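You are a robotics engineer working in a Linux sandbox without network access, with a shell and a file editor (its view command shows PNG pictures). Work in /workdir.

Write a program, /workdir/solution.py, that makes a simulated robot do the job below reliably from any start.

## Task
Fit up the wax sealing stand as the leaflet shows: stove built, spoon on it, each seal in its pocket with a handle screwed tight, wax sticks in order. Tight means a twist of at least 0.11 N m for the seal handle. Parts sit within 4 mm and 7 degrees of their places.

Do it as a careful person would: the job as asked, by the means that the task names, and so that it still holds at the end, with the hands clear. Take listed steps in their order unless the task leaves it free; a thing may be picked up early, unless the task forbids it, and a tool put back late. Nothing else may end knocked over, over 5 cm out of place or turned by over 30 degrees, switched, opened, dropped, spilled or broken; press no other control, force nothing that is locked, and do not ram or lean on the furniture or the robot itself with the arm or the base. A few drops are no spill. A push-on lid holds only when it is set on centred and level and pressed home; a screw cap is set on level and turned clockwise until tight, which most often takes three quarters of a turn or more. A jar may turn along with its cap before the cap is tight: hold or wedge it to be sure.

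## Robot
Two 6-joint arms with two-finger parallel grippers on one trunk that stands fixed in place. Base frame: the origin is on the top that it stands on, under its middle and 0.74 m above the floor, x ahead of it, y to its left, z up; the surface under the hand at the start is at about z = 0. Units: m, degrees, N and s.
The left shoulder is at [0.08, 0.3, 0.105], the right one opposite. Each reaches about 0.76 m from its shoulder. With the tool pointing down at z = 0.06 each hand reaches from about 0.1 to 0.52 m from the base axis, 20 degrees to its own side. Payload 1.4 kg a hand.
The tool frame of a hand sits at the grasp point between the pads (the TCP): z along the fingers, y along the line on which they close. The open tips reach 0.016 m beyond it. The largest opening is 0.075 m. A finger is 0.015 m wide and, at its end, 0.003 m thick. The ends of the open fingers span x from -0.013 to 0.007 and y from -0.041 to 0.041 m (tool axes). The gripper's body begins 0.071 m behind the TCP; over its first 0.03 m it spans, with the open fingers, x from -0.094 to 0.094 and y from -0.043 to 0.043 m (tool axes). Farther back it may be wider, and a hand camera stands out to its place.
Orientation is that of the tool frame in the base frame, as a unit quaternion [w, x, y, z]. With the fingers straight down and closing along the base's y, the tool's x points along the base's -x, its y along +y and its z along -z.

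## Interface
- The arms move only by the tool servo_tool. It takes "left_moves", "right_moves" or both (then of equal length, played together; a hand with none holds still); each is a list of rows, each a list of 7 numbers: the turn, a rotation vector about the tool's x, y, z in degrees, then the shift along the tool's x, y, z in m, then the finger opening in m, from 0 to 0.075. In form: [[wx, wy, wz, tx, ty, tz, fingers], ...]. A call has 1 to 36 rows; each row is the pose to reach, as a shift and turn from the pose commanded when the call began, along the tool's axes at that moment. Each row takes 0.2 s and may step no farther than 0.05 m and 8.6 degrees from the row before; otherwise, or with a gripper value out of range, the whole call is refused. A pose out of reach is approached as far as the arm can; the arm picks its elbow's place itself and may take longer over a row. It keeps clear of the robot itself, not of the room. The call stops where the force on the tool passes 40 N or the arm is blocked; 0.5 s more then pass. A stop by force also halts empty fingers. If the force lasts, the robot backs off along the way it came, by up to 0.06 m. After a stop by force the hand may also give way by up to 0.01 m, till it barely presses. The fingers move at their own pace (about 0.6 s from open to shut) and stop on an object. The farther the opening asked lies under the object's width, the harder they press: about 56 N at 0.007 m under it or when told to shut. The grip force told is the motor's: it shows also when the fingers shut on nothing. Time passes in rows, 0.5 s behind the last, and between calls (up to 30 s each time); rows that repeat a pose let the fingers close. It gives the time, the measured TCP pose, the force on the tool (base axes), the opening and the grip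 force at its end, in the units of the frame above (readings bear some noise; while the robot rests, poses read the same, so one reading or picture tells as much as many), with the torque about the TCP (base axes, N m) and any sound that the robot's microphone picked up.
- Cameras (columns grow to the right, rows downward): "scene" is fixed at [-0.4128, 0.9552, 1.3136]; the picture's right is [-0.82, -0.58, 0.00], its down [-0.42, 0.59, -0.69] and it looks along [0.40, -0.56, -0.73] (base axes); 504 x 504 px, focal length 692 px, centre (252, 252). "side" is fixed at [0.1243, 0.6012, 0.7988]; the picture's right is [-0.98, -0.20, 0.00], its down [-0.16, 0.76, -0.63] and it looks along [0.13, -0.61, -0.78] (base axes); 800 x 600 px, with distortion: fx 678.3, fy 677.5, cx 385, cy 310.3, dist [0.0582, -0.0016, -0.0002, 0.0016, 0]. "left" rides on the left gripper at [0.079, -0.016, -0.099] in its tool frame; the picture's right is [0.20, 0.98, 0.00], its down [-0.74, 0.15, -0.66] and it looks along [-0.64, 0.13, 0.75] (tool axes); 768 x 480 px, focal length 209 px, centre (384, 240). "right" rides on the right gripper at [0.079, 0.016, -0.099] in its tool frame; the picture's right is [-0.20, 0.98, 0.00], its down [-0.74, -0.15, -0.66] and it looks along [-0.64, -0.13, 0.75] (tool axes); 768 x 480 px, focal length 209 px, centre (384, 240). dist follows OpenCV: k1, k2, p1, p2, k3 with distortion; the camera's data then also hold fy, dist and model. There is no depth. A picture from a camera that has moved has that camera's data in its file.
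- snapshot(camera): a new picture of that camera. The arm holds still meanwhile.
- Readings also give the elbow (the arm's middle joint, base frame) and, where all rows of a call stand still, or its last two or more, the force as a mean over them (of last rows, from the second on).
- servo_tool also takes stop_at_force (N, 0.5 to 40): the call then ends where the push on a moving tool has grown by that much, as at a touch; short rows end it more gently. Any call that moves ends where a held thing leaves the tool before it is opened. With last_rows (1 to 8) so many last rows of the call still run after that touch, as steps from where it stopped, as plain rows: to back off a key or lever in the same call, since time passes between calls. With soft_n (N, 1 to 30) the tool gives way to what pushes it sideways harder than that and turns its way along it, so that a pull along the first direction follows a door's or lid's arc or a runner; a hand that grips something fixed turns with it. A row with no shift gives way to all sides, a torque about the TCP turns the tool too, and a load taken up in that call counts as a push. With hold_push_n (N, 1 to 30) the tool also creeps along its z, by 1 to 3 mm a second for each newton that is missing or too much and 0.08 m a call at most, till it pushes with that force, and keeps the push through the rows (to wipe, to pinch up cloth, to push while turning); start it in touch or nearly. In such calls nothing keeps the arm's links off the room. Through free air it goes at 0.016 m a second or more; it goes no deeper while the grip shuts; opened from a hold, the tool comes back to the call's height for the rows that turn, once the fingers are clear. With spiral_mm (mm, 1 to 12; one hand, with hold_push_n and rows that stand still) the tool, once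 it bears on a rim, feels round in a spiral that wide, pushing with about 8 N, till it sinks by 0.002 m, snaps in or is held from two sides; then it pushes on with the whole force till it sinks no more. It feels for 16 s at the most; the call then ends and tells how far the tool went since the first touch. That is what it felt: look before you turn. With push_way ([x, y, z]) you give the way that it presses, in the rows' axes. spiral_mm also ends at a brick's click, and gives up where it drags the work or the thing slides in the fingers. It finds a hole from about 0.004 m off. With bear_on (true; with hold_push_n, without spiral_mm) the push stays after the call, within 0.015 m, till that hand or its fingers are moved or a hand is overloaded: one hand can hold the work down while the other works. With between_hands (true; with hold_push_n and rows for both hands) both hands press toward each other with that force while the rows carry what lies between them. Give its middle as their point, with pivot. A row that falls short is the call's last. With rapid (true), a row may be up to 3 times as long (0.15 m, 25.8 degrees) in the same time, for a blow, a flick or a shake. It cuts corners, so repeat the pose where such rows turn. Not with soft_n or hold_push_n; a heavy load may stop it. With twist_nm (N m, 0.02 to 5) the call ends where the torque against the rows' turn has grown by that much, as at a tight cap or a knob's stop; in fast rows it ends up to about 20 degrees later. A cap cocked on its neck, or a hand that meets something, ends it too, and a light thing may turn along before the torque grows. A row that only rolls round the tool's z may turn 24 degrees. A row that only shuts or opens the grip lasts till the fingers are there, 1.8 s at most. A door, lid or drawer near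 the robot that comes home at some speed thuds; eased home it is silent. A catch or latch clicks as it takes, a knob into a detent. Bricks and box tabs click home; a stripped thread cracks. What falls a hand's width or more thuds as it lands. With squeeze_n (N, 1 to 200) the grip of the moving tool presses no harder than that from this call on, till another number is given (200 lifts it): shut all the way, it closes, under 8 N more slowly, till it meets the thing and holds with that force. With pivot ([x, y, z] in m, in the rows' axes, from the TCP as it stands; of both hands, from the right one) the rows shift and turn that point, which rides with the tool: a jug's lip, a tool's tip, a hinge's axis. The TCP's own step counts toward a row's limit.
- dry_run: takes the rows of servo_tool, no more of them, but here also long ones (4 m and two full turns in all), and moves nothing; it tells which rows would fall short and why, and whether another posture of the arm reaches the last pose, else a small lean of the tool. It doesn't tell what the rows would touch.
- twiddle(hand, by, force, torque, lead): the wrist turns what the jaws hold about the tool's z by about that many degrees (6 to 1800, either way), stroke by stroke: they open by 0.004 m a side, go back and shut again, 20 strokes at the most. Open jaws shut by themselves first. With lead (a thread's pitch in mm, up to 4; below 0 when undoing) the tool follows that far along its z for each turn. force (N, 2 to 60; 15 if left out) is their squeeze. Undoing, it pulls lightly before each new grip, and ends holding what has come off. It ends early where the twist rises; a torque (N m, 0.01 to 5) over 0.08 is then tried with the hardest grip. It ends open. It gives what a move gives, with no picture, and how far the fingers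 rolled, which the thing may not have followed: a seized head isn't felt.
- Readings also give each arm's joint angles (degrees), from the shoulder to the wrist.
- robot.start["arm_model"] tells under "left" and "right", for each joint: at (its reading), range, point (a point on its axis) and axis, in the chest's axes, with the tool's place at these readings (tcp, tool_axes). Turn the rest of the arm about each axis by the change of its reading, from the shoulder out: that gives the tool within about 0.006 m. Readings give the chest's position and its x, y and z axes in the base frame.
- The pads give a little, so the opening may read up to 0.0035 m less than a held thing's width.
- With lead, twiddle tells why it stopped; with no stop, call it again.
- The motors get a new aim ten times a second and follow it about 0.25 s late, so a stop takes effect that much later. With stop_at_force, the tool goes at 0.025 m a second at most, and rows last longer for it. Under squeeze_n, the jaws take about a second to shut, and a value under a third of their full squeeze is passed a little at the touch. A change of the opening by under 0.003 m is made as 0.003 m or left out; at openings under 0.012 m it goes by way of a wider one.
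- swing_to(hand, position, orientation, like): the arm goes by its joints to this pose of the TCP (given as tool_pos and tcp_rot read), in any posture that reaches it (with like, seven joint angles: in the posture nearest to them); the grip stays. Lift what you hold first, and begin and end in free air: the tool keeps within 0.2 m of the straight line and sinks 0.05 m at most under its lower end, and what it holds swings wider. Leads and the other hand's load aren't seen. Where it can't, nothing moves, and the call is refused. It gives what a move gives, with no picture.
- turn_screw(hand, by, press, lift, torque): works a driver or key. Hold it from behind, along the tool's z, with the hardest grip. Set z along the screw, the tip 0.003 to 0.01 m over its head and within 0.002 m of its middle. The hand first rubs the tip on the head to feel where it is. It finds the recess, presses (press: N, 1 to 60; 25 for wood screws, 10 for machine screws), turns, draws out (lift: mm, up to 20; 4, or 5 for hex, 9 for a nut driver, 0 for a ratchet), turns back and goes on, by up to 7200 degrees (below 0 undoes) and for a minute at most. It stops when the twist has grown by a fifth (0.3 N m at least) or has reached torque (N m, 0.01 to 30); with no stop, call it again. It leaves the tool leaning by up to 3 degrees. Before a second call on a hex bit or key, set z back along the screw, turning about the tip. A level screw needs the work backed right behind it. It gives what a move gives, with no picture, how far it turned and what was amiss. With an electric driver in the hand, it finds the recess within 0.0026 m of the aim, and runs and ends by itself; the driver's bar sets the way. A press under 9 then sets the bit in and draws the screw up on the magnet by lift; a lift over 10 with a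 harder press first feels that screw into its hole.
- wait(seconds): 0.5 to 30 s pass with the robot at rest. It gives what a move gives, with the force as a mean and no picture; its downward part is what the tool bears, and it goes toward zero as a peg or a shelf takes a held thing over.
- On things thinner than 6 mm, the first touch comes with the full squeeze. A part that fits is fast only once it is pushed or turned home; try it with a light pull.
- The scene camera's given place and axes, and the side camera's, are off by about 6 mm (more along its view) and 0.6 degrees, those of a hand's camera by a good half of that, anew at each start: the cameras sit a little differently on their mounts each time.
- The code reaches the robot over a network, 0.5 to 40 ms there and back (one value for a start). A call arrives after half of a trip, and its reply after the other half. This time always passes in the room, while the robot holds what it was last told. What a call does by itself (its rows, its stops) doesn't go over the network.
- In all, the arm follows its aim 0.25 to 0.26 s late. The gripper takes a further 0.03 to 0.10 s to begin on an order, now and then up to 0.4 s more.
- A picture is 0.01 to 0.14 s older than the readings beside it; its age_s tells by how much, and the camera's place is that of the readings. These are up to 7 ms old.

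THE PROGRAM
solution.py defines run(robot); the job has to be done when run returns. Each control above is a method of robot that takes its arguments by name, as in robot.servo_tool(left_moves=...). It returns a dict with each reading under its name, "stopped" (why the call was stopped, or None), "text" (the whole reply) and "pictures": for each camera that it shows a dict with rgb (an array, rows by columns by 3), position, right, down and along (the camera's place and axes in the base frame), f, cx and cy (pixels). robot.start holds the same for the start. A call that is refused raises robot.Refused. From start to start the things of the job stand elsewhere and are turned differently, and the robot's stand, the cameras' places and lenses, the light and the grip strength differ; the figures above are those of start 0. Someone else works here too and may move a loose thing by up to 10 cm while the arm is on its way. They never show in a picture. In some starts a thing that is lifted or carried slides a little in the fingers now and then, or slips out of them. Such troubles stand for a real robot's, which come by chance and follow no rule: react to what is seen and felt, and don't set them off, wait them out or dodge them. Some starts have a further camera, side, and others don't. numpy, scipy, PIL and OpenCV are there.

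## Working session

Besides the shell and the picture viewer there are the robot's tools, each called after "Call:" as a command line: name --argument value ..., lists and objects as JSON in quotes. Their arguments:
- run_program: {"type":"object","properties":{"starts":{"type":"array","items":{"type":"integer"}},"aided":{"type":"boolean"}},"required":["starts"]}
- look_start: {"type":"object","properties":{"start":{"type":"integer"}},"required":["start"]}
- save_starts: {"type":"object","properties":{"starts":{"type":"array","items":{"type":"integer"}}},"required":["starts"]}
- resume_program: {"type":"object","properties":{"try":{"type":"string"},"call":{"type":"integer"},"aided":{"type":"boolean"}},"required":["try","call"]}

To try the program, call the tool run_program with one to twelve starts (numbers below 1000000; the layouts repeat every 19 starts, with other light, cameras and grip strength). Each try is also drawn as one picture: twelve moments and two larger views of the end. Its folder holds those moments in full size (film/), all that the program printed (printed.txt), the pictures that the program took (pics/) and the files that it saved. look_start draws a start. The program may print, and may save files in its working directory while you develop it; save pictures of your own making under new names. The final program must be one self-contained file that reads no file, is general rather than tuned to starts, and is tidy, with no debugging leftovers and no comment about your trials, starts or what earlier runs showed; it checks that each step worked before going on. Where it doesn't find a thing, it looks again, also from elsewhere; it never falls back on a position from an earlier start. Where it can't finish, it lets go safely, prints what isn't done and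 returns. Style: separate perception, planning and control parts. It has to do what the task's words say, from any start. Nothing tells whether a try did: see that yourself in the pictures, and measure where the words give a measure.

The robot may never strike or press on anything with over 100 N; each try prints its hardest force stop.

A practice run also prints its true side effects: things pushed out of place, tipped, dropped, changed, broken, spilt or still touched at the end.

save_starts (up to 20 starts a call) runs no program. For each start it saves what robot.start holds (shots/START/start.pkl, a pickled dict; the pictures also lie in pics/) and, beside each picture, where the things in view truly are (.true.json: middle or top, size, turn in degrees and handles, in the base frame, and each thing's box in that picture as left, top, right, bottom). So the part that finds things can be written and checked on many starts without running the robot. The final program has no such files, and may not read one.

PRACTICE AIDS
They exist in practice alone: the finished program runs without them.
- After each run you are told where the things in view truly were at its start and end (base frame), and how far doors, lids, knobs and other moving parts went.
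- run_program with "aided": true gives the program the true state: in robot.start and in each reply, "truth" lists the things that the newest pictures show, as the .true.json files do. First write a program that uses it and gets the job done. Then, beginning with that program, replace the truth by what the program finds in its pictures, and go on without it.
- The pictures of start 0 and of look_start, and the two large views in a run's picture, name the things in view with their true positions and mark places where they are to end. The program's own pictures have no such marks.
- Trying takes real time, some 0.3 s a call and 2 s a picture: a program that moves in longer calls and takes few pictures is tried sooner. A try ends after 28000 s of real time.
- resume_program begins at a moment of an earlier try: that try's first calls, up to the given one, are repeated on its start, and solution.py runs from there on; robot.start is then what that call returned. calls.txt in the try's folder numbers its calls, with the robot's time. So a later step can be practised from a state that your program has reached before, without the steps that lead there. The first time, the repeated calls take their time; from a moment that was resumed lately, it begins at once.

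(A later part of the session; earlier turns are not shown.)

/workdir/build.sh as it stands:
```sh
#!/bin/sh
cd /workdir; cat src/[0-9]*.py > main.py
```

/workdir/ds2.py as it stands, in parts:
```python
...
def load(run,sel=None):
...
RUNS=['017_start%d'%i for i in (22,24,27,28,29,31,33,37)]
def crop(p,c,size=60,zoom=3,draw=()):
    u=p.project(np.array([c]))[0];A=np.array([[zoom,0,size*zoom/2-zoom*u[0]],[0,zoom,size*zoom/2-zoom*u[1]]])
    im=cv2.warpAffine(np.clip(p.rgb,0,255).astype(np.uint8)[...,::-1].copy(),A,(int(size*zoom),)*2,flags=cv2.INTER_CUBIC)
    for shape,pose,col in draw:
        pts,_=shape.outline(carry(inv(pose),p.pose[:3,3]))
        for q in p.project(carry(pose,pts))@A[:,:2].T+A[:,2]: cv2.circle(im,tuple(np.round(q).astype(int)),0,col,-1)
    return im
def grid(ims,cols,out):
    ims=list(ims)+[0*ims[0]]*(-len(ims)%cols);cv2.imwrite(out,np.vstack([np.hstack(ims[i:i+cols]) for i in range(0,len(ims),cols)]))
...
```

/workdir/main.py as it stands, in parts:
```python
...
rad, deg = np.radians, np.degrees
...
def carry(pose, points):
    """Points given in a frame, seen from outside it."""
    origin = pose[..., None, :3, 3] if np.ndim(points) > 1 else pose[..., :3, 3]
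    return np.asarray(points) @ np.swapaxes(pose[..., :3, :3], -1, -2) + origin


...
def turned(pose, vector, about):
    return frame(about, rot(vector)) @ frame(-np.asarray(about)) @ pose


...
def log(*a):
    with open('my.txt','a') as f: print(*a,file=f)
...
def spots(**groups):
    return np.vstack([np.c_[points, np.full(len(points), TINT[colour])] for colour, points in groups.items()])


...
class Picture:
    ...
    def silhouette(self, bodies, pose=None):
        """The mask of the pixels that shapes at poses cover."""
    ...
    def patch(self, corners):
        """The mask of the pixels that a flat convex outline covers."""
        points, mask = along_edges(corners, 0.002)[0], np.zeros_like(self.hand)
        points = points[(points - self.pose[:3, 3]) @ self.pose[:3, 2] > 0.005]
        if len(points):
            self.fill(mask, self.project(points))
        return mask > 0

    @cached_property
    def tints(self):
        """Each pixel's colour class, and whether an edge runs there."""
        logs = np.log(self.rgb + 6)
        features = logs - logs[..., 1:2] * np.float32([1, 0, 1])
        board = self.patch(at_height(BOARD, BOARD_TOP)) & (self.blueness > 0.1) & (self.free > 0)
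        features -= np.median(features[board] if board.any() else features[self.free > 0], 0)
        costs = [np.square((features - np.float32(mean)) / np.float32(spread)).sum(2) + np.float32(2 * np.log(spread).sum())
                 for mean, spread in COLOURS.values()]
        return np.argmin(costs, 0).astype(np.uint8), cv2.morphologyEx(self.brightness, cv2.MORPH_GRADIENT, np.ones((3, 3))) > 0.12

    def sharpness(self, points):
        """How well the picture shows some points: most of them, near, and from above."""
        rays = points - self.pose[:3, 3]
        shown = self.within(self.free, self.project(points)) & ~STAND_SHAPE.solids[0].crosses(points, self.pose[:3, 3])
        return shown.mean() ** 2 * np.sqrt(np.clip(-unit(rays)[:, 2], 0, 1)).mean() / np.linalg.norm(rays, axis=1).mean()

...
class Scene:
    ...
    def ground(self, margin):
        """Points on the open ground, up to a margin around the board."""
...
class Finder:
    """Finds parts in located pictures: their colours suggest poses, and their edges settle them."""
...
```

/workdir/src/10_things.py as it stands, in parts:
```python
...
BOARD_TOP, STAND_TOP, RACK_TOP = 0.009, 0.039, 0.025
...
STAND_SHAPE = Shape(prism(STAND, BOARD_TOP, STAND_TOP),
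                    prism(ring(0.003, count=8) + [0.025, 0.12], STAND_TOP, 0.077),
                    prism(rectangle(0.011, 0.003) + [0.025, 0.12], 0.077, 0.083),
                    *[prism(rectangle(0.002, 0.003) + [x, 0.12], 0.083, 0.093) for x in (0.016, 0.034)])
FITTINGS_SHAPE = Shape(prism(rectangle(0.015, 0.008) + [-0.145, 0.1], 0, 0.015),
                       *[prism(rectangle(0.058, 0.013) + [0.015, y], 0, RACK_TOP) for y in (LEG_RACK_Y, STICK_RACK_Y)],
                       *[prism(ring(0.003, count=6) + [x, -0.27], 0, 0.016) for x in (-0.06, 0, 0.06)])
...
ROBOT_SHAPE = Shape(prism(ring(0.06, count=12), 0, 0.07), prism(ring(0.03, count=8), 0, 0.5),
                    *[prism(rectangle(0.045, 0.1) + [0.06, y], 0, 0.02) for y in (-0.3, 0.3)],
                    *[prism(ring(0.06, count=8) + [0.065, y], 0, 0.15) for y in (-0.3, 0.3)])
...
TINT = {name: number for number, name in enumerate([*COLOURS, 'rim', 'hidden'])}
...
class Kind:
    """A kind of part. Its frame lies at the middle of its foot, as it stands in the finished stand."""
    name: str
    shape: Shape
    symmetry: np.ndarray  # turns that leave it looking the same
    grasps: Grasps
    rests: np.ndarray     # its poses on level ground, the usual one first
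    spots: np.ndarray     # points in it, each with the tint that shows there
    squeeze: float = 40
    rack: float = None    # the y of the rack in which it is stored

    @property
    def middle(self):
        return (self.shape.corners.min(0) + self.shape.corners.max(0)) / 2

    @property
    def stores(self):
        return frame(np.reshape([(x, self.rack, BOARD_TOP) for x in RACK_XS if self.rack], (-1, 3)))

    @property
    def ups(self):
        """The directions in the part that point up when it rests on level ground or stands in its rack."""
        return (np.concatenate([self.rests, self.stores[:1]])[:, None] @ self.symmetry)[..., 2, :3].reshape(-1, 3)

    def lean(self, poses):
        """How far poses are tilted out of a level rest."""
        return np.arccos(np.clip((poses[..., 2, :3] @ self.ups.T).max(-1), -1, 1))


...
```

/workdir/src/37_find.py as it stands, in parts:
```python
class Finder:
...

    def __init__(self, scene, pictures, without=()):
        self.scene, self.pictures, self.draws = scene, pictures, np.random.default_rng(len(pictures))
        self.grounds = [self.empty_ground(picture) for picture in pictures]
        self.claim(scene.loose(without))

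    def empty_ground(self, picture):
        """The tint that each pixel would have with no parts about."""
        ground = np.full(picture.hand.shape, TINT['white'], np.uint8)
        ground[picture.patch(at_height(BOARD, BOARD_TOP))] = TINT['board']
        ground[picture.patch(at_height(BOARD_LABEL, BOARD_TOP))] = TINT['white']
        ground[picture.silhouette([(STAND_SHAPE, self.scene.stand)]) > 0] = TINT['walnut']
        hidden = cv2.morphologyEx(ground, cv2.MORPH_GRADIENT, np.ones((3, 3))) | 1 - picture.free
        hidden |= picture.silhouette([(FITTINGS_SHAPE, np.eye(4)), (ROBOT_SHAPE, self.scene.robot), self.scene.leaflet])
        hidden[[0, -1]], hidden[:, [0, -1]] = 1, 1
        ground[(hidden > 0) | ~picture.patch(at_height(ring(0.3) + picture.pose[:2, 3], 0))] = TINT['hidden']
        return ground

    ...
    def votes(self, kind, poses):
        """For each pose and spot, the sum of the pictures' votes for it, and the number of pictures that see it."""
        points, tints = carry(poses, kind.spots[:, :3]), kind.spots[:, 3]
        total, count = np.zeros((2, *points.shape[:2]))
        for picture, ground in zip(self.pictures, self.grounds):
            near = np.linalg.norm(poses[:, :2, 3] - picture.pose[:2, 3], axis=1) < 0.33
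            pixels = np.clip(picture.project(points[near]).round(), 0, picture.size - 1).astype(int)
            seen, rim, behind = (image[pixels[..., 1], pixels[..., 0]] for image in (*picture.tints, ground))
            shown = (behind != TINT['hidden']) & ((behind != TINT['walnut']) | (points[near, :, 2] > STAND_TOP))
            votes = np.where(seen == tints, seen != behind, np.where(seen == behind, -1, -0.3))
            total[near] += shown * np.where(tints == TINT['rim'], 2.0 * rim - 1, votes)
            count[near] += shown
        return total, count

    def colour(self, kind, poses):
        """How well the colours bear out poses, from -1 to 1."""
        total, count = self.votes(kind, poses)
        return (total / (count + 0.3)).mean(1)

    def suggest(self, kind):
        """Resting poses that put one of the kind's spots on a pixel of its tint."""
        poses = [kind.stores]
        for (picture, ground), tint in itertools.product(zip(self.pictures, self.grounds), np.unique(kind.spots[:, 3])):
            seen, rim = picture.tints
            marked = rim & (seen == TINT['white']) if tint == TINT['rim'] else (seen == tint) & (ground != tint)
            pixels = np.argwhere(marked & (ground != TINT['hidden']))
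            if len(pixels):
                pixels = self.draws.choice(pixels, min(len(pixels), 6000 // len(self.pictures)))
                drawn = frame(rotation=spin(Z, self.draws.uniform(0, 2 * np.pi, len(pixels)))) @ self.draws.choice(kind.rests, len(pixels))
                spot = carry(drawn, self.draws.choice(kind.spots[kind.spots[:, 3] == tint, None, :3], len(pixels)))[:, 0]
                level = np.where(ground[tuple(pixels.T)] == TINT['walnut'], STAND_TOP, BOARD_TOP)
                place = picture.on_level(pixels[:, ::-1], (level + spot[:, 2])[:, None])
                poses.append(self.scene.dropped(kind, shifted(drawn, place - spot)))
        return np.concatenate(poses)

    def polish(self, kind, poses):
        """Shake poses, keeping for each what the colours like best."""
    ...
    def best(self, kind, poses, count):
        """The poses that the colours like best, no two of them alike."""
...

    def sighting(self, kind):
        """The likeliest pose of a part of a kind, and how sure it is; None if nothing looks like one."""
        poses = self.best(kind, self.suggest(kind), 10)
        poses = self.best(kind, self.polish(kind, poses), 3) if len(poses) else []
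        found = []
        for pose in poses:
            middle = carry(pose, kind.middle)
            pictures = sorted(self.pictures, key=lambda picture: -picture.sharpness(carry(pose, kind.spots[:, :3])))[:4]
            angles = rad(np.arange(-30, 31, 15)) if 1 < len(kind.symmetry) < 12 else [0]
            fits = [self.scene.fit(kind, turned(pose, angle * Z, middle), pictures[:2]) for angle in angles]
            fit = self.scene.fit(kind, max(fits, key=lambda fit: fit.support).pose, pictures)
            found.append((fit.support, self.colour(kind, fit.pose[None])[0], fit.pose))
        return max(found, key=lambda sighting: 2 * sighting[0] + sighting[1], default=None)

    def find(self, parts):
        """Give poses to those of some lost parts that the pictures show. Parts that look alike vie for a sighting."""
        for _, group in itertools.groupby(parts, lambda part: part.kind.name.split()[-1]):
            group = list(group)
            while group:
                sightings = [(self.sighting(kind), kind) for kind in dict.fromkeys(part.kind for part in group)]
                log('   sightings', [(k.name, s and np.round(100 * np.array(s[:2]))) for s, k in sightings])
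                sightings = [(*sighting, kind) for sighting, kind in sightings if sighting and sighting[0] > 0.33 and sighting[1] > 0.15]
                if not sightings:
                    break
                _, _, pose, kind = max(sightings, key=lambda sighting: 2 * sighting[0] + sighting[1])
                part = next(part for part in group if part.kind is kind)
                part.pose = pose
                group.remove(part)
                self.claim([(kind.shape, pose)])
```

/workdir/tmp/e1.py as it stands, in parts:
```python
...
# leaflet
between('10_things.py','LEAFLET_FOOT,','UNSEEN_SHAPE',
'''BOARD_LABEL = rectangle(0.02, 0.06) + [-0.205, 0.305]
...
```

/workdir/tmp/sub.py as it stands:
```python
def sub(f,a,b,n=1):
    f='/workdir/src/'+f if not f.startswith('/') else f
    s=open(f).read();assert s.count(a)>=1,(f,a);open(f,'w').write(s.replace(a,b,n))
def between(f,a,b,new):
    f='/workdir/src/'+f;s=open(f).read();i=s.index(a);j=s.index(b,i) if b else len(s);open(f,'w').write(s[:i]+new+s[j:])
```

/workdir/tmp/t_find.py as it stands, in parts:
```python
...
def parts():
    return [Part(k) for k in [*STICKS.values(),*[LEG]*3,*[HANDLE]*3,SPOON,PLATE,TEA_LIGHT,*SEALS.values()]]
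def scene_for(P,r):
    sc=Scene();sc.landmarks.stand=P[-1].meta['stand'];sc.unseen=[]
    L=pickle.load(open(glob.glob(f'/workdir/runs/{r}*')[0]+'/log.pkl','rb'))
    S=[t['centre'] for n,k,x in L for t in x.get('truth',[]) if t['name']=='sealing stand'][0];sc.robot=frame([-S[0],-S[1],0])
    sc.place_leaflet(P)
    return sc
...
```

```bash
cd /workdir && cat > tmp/e4.py <<'E'
from sub import *
sub('37_find.py','''    def suggest(self, kind):
        """Resting poses that put one of the kind's spots on a pixel of its tint."""
        poses = [kind.stores]
''','''    def suggest(self, kind, rest):
        """Poses at rest that put one of the kind's spots on a pixel of its tint."""
        poses = [np.zeros((0, 4, 4))]
''')
sub('37_find.py',"len(pixels)))) @ self.draws.choice(kind.rests, len(pixels))","len(pixels)))) @ rest")
between('37_find.py','    def sighting','    def find(','''    def sighting(self, kind, pose):
        """Settle a rough pose by the edges; returns how sure that is (0 if it is no such part), and the pose."""
        pictures = sorted(self.pictures, key=lambda picture: -picture.sharpness(carry(pose, kind.spots[:, :3])))[:4]
        if kind.name.endswith('seal'):
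            poses = [turned(pose, angle * Z, carry(pose, kind.middle)) for angle in rad(np.arange(-30, 46, 15))]
            pose = max((self.scene.fit(kind, pose, pictures[:2]) for pose in poses), key=lambda fit: fit.support).pose
        fit = self.scene.fit(kind, pose, pictures)
        colour = self.colour(kind, fit.pose[None])[0]
        log('     ', kind.name, (carry(fit.pose, kind.middle) * 1e3).round(), fit.pose[2, :3], fit.count, '%.2f %.2f' % (fit.support, colour))
        return (fit.support + 0.5 * colour) * (fit.support > 0.33) * (colour > 0.15), fit.pose

    def likeliest(self, kind):
        """The surest sighting of a part of a kind: in its rack, or else at rest somewhere."""
        sightings = [(0, None)] + [self.sighting(kind, pose) for pose in self.best(kind, kind.stores, 3)]
        for unusual, rest in enumerate(kind.rests):
            if max(sure for sure, _ in sightings) < (0.6 if kind.rack else 1.05):
                poses = self.best(kind, self.suggest(kind, rest), 10)
                for pose in self.best(kind, self.polish(kind, poses), 3) if len(poses) else []:
                    sure, pose = self.sighting(kind, pose)
                    sightings.append((sure - 0.05 * unusual, pose))
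        return max(sightings, key=lambda sighting: sighting[0])

''')
between('37_find.py','                sightings = [(self.sighting(kind), kind)','                part = next','''                sightings = {kind: self.likeliest(kind) for kind in dict.fromkeys(part.kind for part in group)}
                kind, (sure, pose) = max(sightings.items(), key=lambda item: item[1][0])
                if sure <= 0:
                    break
''')
E
./py tmp/e4.py; ./build.sh; ./py tmp/t_find.py v 0
```

```text
leaflet 5.551115123125783e-17 0.8261570670387962 -0.04952688405990211
      red wax stick [ 15. 265.  54.] [0. 0. 1.] 251 0.62 0.49
      green wax stick [ 60. 265.  54.] [0. 0. 1.] 364 0.52 0.56
      blue wax stick [-29. 265.  54.] [0. 0. 1.] 280 0.61 0.55
      red wax stick [ 15. 265.  54.] [0. 0. 1.] 251 0.62 0.49
      green wax stick [ 60. 265.  54.] [0. 0. 1.] 364 0.52 0.56
      green wax stick [ 60. 265.  54.] [0. 0. 1.] 358 0.53 0.56
      stove leg [ 60. 200.  44.] [-0.  0.  1.] 253 0.56 0.35
      stove leg [-30. 200.  44.] [-0. -0.  1.] 252 0.60 0.30
      stove leg [ 16. 200.  44.] [-0. -0.  1.] 216 0.60 0.14
      stove leg [ 60. 200.  44.] [-0.  0.  1.] 253 0.56 0.35
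      stove leg [ 16. 200.  44.] [-0. -0.  1.] 216 0.60 0.14
      stove leg [ 16. 200.  44.] [-0. -0.  1.] 216 0.60 0.14
      stove leg [  92. -223.   21.] [-0.8  0.2  0.5] 212 0.18 0.94
      stove leg [-113. -143.   13.] [-1.   0.3 -0. ] 289 0.08 0.24
      stove leg [ 112. -212.   13.] [-1. -0. -0.] 275 0.12 0.47
      seal handle [  15. -255.   21.] [-1.  -0.   0.1] 455 0.60 0.86
      seal handle [   1. -334.   21.] [-1.   0.   0.1] 401 0.65 0.82
      seal handle [ -66. -351.   20.] [-1.   0.   0.1] 439 0.55 0.79
      seal handle [  15. -255.   21.] [-1.  -0.   0.1] 455 0.61 0.86
      seal handle [ -66. -351.   20.] [-1.   0.   0.1] 441 0.55 0.80
      seal handle [  33. -262.   20.] [-1.  -0.3  0.1] 454 0.14 0.40
      seal handle [ -66. -351.   20.] [-1.   0.   0.1] 441 0.55 0.79
      seal handle [ -70. -334.   21.] [-1.  -0.   0.1] 419 0.09 0.21
      seal handle [ 120. -195.   21.] [-1.   0.   0.1] 480 0.17 0.18
      melting spoon [-146.  -58.   15.] [-0.  0.  1.] 687 0.78 0.83
      stove plate [-215.  -82.   13.] [-0.  0.  1.] 629 0.75 0.91
      stove plate [-226.  -81.   13.] [0. 0. 1.] 628 0.75 0.91
      stove plate [-221.  -91.   13.] [ 0. -0.  1.] 629 0.75 0.91
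      tea light [-224.  185.   17.] [-0. -0.  1.] 354 0.59 0.65
      tea light [-201.  296.   16.] [-0. -0.  1.] 372 0.07 -0.03
      tea light [ 123. -147.   16.] [0. 0. 1.] 365 0.16 0.10
      square seal [-97. -18.  23.] [-0. -0.  1.] 353 0.34 0.89
      square seal [  94. -222.   22.] [-0. -0.  1.] 353 0.72 0.77
      square seal [-107. -148.   22.] [0. 0. 1.] 323 0.25 0.73
      hexagon seal [-96. -18.  23.] [-0.  0.  1.] 366 0.69 0.88
      hexagon seal [  94. -221.   23.] [-0. -0.  1.] 344 0.43 0.78
      hexagon seal [-106. -147.   22.] [-0.  0.  1.] 330 0.24 0.68
      oval seal [  94. -222.   23.] [0. 0. 1.] 368 0.40 0.65
      oval seal [-96. -18.  22.] [ 0. -0.  1.] 373 0.27 0.82
      oval seal [-107. -148.   23.] [-0. -0.  1.] 345 0.73 0.80
      square seal [  94. -222.   22.] [-0.  0.  1.] 354 0.73 0.77
      square seal [-106. -147.   22.] [-0. -0.  1.] 322 0.26 0.72
      square seal [ 116. -217.   14.] [-0. -0.  1.] 351 0.19 0.12
      oval seal [  94. -221.   22.] [ 0. -0.  1.] 369 0.38 0.72
      oval seal [-107. -148.   23.] [0. 0. 1.] 347 0.73 0.80
      oval seal [ 115. -212.   22.] [0. 0. 1.] 365 0.18 -0.18
      square seal [  94. -222.   22.] [-0. -0.  1.] 353 0.73 0.77
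      square seal [ 61. 202.  22.] [0. 0. 1.] 178 0.34 0.00
017_start22 22 10s
   redick [0 0 0] t0/0 | greick [0 0 0] t0/0 | bluick [1 0 0] t0/0 | stoleg [0 0 0] t0/0 | stoleg [0 0 0] t0/0 | stove leg MISSING | seadle [1 1 0] t0/85 | seadle [0 0 0] t0/85 | seadle [0 0 0] t0/85 | meloon [ 1  0 -1] t1/4 | stoate [-11   1   0] t0/0 | teaght [0 1 1] t0/0 | squeal [ 0  0 -1] t0/0 | hexeal [0 0 0] t0/0 | ovaeal [0 0 0] t0/0
```

```bash
cd /workdir && cat > tmp/v4.py <<'E'
from ds2 import *
from t_find import scene_for
PAL=np.array([(200,140,80),(255,255,255),(20,50,90),(0,200,230),(40,110,230),(140,190,230),(0,0,0),(70,20,120),(0,0,255),(0,160,0),(255,0,0),(0,0,0),(128,128,128)],np.uint8)
ims=[]
for r,n in [(0,11),(1,12),(3,12)]:
    P,T=load(RUNS[r]);P=[p for p in P if p.located];sc=scene_for(P,RUNS[r])
    p=max(P,key=lambda p:p.sharpness(np.array([[.015,.2,.04],[.015,.265,.06],[-.1,.2,.01]])));F=Finder(sc,[p])
    lab=PAL[p.tints[0]];lab[p.tints[1]&(p.tints[0]==1)]=(255,0,255);lab[F.grounds[0]==12]=lab[F.grounds[0]==12]//2+64
    ims+=[np.clip(p.rgb,0,255).astype(np.uint8)[...,::-1],lab]
grid(ims,2,'tmp/m.png')
E
./py tmp/v4.py
```

```text
leaflet 5.551115123125783e-17 0.8261570670387962 -0.04952688405990211
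leaflet 0.004000000000000059 0.9623756647109986 -0.013630531493391485
leaflet 0.0020000000000000573 0.9616786525363014 -0.012583148973282575
```

View /workdir/tmp/m.png

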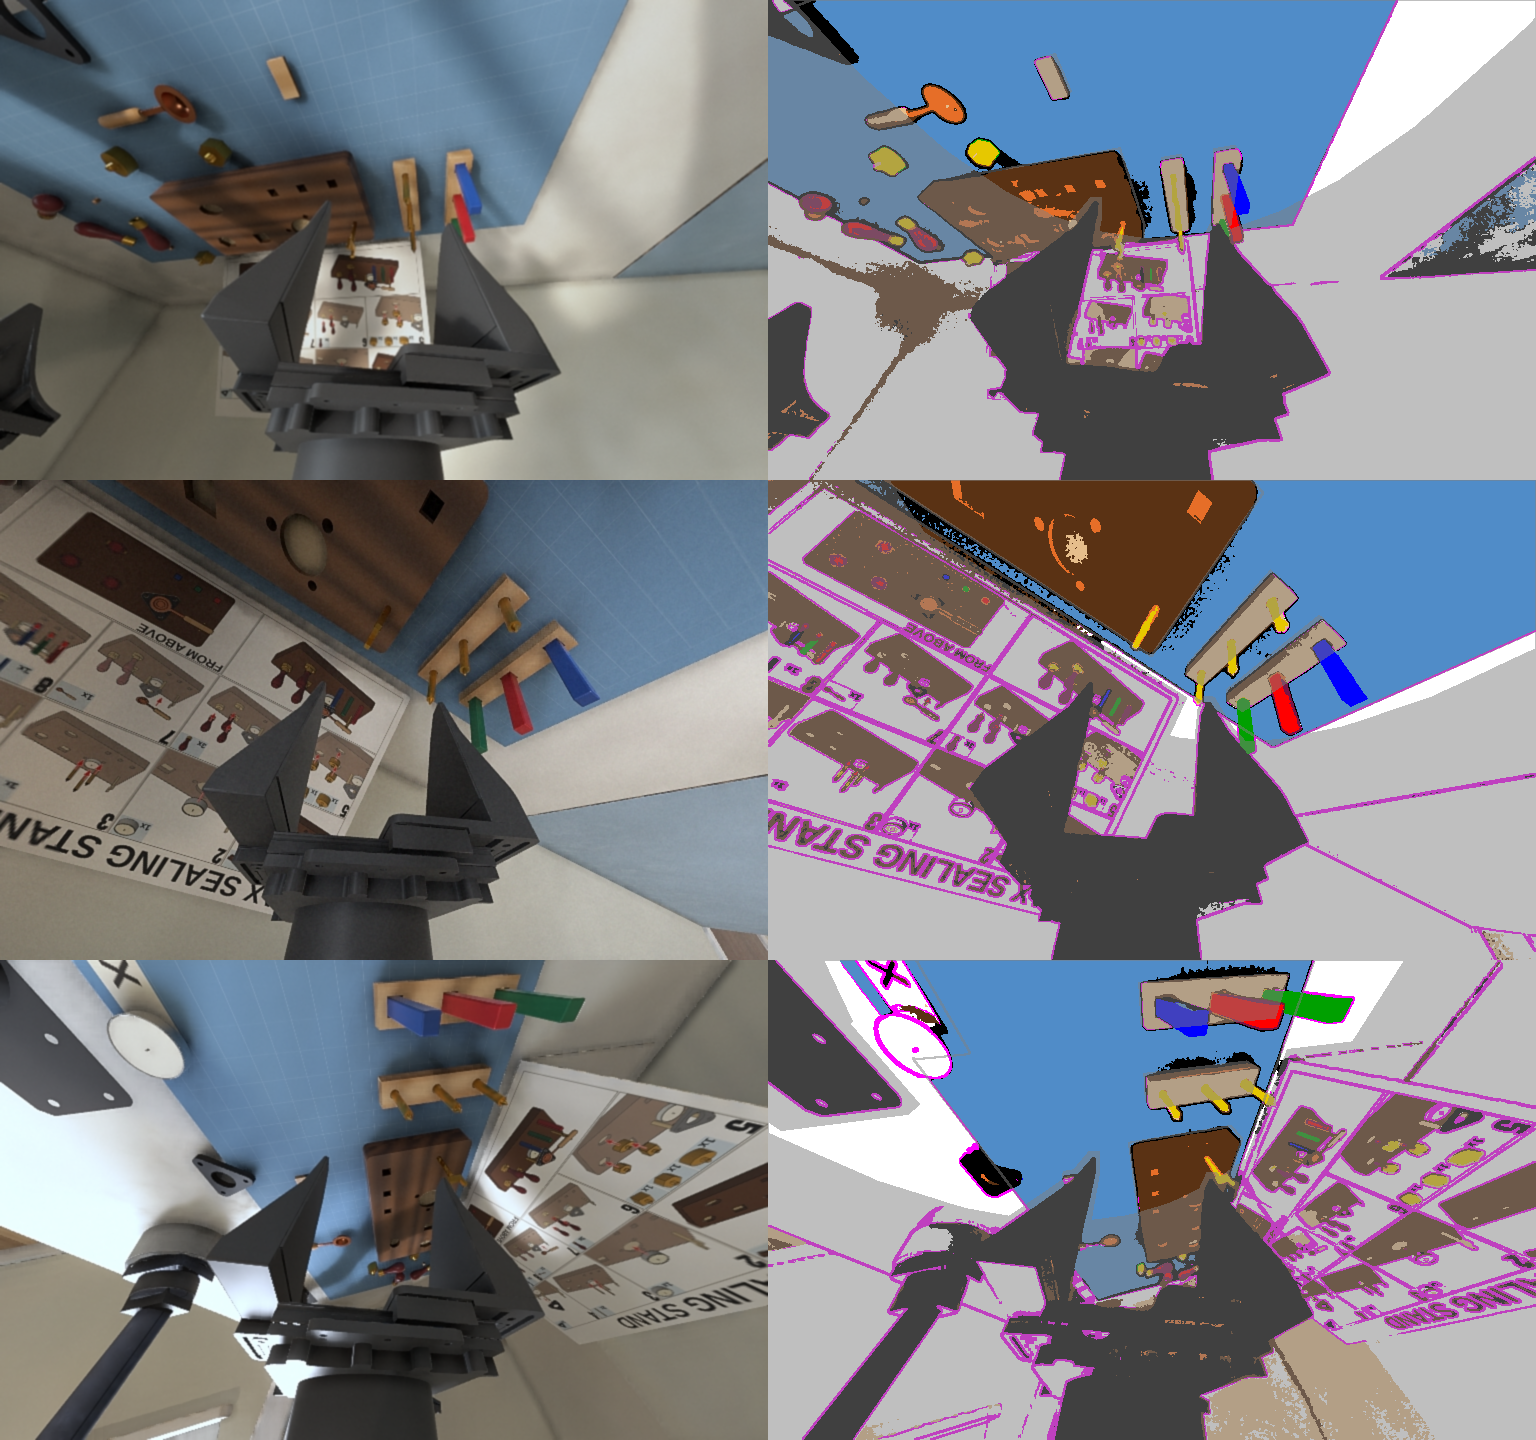

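```bash
cd /workdir && cat > tmp/e5.py <<'E'
from sub import *
sub('37_find.py','''        ground[picture.silhouette([(STAND_SHAPE''','''        ground[picture.silhouette([(FITTINGS_SHAPE, np.eye(4))]) > 0] = TINT['beech']
        ground[picture.silhouette([(STAND_SHAPE''')
sub('37_find.py',"[(FITTINGS_SHAPE, np.eye(4)), (ROBOT_SHAPE","[(ROBOT_SHAPE")
sub('37_find.py',"shown = (behind != TINT['hidden']) & ((behind != TINT['walnut']) | (points[near, :, 2] > STAND_TOP))","shown = points[near, :, 2] > self.TOPS[behind]")
sub('37_find.py','''    def __init__(self, scene, pictures, without''','''    # A point that is seen against a backdrop of some tint lies before it only above this height.
    TOPS = np.array([{'walnut': STAND_TOP, 'beech': RACK_TOP, 'hidden': np.inf}.get(name, -np.inf) for name in TINT])

    def __init__(self, scene, pictures, without''')
sub('37_find.py',"return (total / (count + 0.3)).mean(1)","return (total / (count + 0.3)).sum(1) / np.maximum((count > 0).sum(1), 0.7 * len(kind.spots))")
sub('10_things.py','''    @property
    def middle(self):
        return (self.shape.corners.min(0) + self.shape.corners.max(0)) / 2
''','''    @cached_property
    def middle(self):
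        return carry(self.symmetry, (self.shape.corners.min(0) + self.shape.corners.max(0)) / 2).mean(0)
''')
sub('10_things.py','''    @property
    def ups''','''    @cached_property
    def ups''')
E
./py tmp/e5.py; ./build.sh; (./py tmp/t_find.py q 0 1 2 3 > tmp/o1.txt; ./py tmp/t_find.py qs 0 1 2 3 >> tmp/o1.txt) & (./py tmp/t_find.py q 4 5 6 7 > tmp/o2.txt; ./py tmp/t_find.py qs 4 5 6 7 >> tmp/o2.txt); wait; cat tmp/o1.txt tmp/o2.txt | sed 's/\[ */[/g; s/  */ /g'
```

```text
017_start22 22 11s
 redick [0 0 0] t0/0 | greick [0 0 0] t0/0 | bluick [1 0 0] t0/0 | stoleg [0 0 0] t0/0 | stoleg [1 0 0] t0/0 | stoleg [0 0 0] t0/0 | seadle [1 1 0] t0/85 | seadle [0 0 0] t0/85 | seadle [0 0 0] t0/85 | meloon [1 0 -1] t1/4 | stoate [-6 -3 0] t0/0 | teaght [0 1 1] t0/0 | squeal [0 0 -1] t0/0 | hexeal [0 0 0] t0/0 | ovaeal [0 0 0] t0/0
017_start24 24 11s
 redick [0 0 0] t0/0 | greick [0 0 0] t0/0 | bluick [0 -1 0] t0/0 | stoleg [1 0 0] t0/0 | stoleg [0 0 1] t0/0 | stoleg [0 0 0] t0/0 | seadle [0 1 1] t0/84 | seadle [0 -1 0] t11/94 | seadle [-1 0 0] t0/85 | meloon [0 0 0] t0/4 | stoate [4 -6 0] t0/0 | teaght [0 1 1] t1/0 | squeal [0 0 0] t0/0 | hexeal [0 0 -1] t0/0 | ovaeal [0 0 0] t0/0
017_start27 25 10s
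 redick [0 -1 0] t0/0 | greick [0 0 0] t0/0 | bluick [0 0 0] t0/0 | stoleg [0 0 0] t0/0 | stoleg [0 0 0] t0/0 | stoleg [0 0 0] t0/0 | seadle [1 1 0] t0/85 | seadle [1 0 0] t1/85 | seadle [1 0 0] t0/84 | meloon [0 0 -1] t5/10 | stoate [6 1 0] t0/0 | teaght [0 1 0] t0/0 | squeal [0 0 0] t0/0 | hexeal [0 0 -1] t0/0 | ovaeal [0 0 0] t0/0
017_start28 25 10s
 redick [0 0 0] t0/0 | greick [0 0 0] t0/0 | bluick [0 0 0] t0/0 | stoleg [0 0 0] t0/0 | stoleg [0 0 0] t0/0 | stoleg [0 0 0] t0/0 | seadle [0 0 1] t0/84 | seadle [0 1 1] t0/84 | seadle [1 0 1] t0/84 | meloon [0 0 -1] t1/4 | stoate [4 6 1] t16/16 | teaght [0 0 1] t0/0 | squeal [0 0 0] t0/0 | hexeal [0 0 -1] t0/0 | ovaeal [0 0 -1] t0/0
017_start22 14 8s
 redick [0 0 0] t0/0 | greick [0 0 0] t0/0 | bluick [1 0 0] t0/0 | stoleg [0 0 0] t0/0 | stoleg [1 0 0] t0/0 | stoleg [0 0 0] t0/0 | seadle [1 0 -1] t0/85 | seadle [0 -1 0] t0/85 | seadle [0 1 0] t0/85 | meloon [1 0 -1] t1/4 | stoate [-6 -3 0] t0/0 | teaght [0 1 1] t0/0 | squeal [0 0 -1] t0/0 | hexeal [0 0 0] t0/0 | ovaeal [0 0 -1] t0/0
017_start24 14 8s
 redick [0 0 0] t0/0 | greick [0 0 0] t0/0 | bluick [0 -1 0] t0/0 | stoleg [1 0 0] t0/0 | stoleg [0 0 1] t0/0 | stoleg [0 0 0] t0/0 | seadle [0 1 1] t0/84 | seadle [-1 0 0] t0/85 | seadle [-2 -1 1] t10/94 | meloon [0 0 0] t1/4 | stoate [4 -6 0] t0/0 | teaght [0 1 1] t0/0 | squeal [0 0 0] t0/0 | hexeal [0 0 0] t0/0 | ovaeal [0 0 -1] t0/0
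017_start27 14 7s
 redick [0 -1 0] t0/0 | greick [0 0 0] t0/0 | bluick [0 0 0] t0/0 | stoleg [0 0 0] t0/0 | stoleg [0 0 0] t0/0 | stoleg [0 0 0] t0/0 | seadle [0 1 0] t0/85 | seadle [0 0 0] t1/85 | seadle [1 0 -1] t0/84 | meloon [0 0 -1] t5/10 | stoate [6 1 0] t0/0 | teaght [0 1 1] t0/0 | squeal [0 0 -1] t0/0 | hexeal [0 0 -1] t0/0 | ovaeal [0 0 0] t0/0
017_start28 16 8s
 redick [0 0 0] t0/0 | greick [0 0 0] t0/0 | bluick [0 0 0] t0/0 | stoleg [0 0 0] t0/0 | stoleg [0 0 0] t0/0 | stoleg [0 0 0] t0/0 | seadle [0 0 1] t0/84 | seadle [0 0 1] t0/84 | seadle [1 0 0] t0/84 | meloon [0 -1 -1] t1/4 | stoate [4 6 1] t16/16 | teaght [1 0 1] t3/0 | squeal [0 0 0] t0/0 | hexeal [0 0 -1] t0/0 | ovaeal [0 0 0] t0/0
017_start29 24 10s
 red wax stick MISSING | greick [0 0 0] t0/0 | bluick [0 0 0] t0/0 | stoleg [0 0 0] t0/0 | stoleg [0 0 0] t0/0 | stoleg [0 0 0] t0/0 | seadle [0 1 1] t0/84 | seadle [0 0 1] t0/85 | seadle [3 0 -1] t22/101 | melting spoon MISSING | stoate [5 -4 1] t14/14 | teaght [0 0 1] t0/0 | squeal [0 0 -1] t0/0 | hexeal [0 0 0] t0/0 | ovaeal [0 0 0] t0/0
017_start31 23 11s
 redick [0 0 0] t0/0 | greick [0 0 0] t0/0 | bluick [1 0 0] t0/0 | stoleg [0 0 0] t0/0 | stoleg [0 0 0] t0/0 | stoleg [1 0 0] t0/0 | seadle [0 0 0] t11/95 | seadle [1 0 0] t0/85 | seadle [0 -1 0] t0/85 | meloon [0 0 -1] t1/4 | stoate [6 2 1] t15/15 | teaght [0 0 2] t1/0 | squeal [0 0 0] t0/0 | hexeal [0 0 0] t0/0 | ovaeal [0 0 0] t0/0
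017_start33 23 10s
 redick [0 0 0] t0/0 | greick [0 0 0] t0/0 | bluick [0 0 0] t0/0 | stoleg [0 0 1] t0/0 | stoleg [0 0 1] t0/0 | stoleg [0 0 0] t0/0 | seadle [0 0 1] t0/85 | seadle [1 0 1] t0/84 | seadle [0 1 1] t0/85 | meloon [0 0 0] t10/20 | stoate [4 6 0] t0/0 | teaght [-1 0 1] t22/25 | squeal [0 0 -1] t0/0 | hexeal [0 0 0] t0/0 | ovaeal [0 0 -1] t0/0
017_start37 24 9s
 redick [0 0 0] t0/0 | greick [0 0 0] t0/0 | bluick [1 0 0] t0/0 | stoleg [0 0 0] t0/0 | stoleg [0 0 0] t0/0 | stoleg [0 0 0] t0/0 | seadle [0 0 1] t0/85 | seadle [0 0 0] t1/84 | seadle [0 0 0] t9/77 | meloon [0 1 -1] t10/23 | stoate [-1 6 0] t0/0 | teaght [0 0 1] t0/0 | squeal [0 0 0] t0/0 | hexeal [0 0 0] t0/0 | ovaeal [0 0 0] t0/0
017_start29 15 7s
 red wax stick MISSING | greick [0 0 0] t0/0 | bluick [0 0 0] t0/0 | stoleg [0 0 0] t0/0 | stoleg [0 0 0] t0/0 | stoleg [0 0 0] t0/0 | seadle [0 1 1] t0/84 | seadle [1 0 1] t0/85 | seadle [-5 -1 -2] t5/101 | melting spoon MISSING | stoate [5 -4 1] t14/14 | teaght [0 0 1] t0/0 | squeal [0 0 -1] t0/0 | hexeal [0 0 0] t0/0 | ovaeal [0 0 0] t0/0
017_start31 15 8s
 redick [0 0 0] t0/0 | greick [0 0 0] t0/0 | bluick [1 0 0] t0/0 | stoleg [0 0 0] t0/0 | stoleg [0 0 0] t0/0 | stoleg [1 0 0] t0/0 | seadle [0 -1 -1] t0/85 | seadle [1 0 0] t0/85 | seadle [0 0 0] t11/95 | meloon [0 0 -1] t0/4 | stoate [6 2 1] t15/15 | teaght [0 0 1] t0/0 | squeal [0 0 -1] t0/0 | hexeal [0 0 0] t0/0 | ovaeal [0 0 -1] t0/0
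017_start33 14 8s
 redick [0 0 0] t0/0 | greick [0 0 0] t0/0 | bluick [0 0 0] t0/0 | stoleg [0 0 1] t0/0 | stoleg [0 0 1] t0/0 | stoleg [0 0 0] t0/0 | seadle [1 0 0] t0/84 | seadle [0 0 1] t0/85 | seadle [0 0 1] t0/85 | meloon [-1 0 1] t2/20 | stoate [5 6 0] t0/0 | tea light MISSING | squeal [0 0 0] t0/0 | hexeal [0 0 0] t0/0 | ovaeal [0 0 -1] t0/0
017_start37 14 7s
 redick [0 0 0] t0/0 | greick [0 0 0] t0/0 | bluick [1 0 0] t0/0 | stoleg [0 0 0] t0/0 | stoleg [0 0 0] t0/0 | stoleg [0 0 0] t0/0 | seadle [0 0 0] t7/77 | seadle [0 0 0] t0/85 | seadle [0 -1 0] t0/84 | meloon [0 1 -1] t9/23 | stoate [-1 6 0] t0/0 | teaght [0 0 1] t0/0 | squeal [0 0 0] t0/0 | hexeal [0 0 0] t0/0 | ovaeal [0 0 -1] t0/0
```

```bash
cd /workdir && ./py tmp/t_find.py v 4 | grep -E "red|spoon|handle" ; cat > tmp/v5.py <<'E'
from ds2 import *
from t_find import *
from v4pal import PAL
main.log=lambda *a:None
ims=[]
for r,names in [(4,['red wax stick','melting spoon','seal handle']),(6,['melting spoon']),(7,['melting spoon'])]:
    P,T=load(RUNS[r]);P=[p for p in P if p.located];sc=scene_for(P,RUNS[r]);sc.parts=parts();Finder(sc,P).find(sc.parts)
    for n in names:
        c=np.array([.015,.265,.054]) if 'red' in n else max([t for t in T if t['name']==n],key=lambda t:t['tilt'])['centre']
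        V=sorted(P,key=lambda p:-p.sharpness(np.array([c])))[:3]
        for p in V:
            ims.append(crop(p,c,125,2,[(q.kind.shape,q.pose,(0,255,0)) for q in sc.parts if q.pose is not None and q.kind.name==n]))
        for p in V:
            rgb=p.rgb;p.tints;p.rgb=PAL[p.tints[0]][...,::-1];ims.append(crop(p,c,125,2));p.rgb=rgb
grid(ims,6,'tmp/m.png')
E
grep PAL= tmp/v4.py | sed 's/^/import numpy as np\n/' > tmp/v4pal.py; ./py tmp/v5.py
```

```text
      red wax stick [ 14. 265.  54.] [-0.  0.  1.] 248 0.28 0.19
      red wax stick [ 14. 265.  54.] [-0.  0.  1.] 248 0.28 0.19
      red wax stick [ 15. 265.  54.] [-0.  0.  1.] 223 0.30 0.19
      seal handle [  54. -300.   21.] [-1.  -0.   0.1] 464 0.58 0.90
      seal handle [ -53. -325.   21.] [-1.  -0.   0.1] 450 0.63 0.90
      seal handle [ 110. -324.   17.] [-1.  -0.  -0.2] 527 0.47 0.65
      seal handle [  54. -300.   21.] [-1.   0.   0.1] 464 0.58 0.90
      seal handle [  63. -312.   21.] [-1.  -0.   0.1] 491 0.21 0.46
      seal handle [ 117. -319.   21.] [-1.   0.   0.1] 518 0.17 0.37
      seal handle [ 111. -324.   17.] [-1.   0.1 -0.3] 476 0.42 0.76
      seal handle [ 104. -320.   16.] [-1.  -0.2  0. ] 334 0.40 0.46
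      seal handle [ 124. -319.   16.] [-0.9 -0.1  0.3] 455 0.23 0.43
      melting spoon [-215.  178.   16.] [-0.1  0.   1. ] 619 0.15 0.35
   red wax stick MISSING | greick [0 0 0] t0/0 | bluick [0 0 0] t0/0 | stoleg [0 0 0] t0/0 | stoleg [0 0 0] t0/0 | stoleg [0 0 0] t0/0 | seadle [0 1 1] t0/84 | seadle [0 0 1] t0/85 | seadle [ 3  0 -1] t22/101 | melting spoon MISSING | stoate [ 5 -4  1] t14/14 | teaght [0 0 1] t0/0 | squeal [ 0  0 -1] t0/0 | hexeal [0 0 0] t0/0 | ovaeal [0 0 0] t0/0
```

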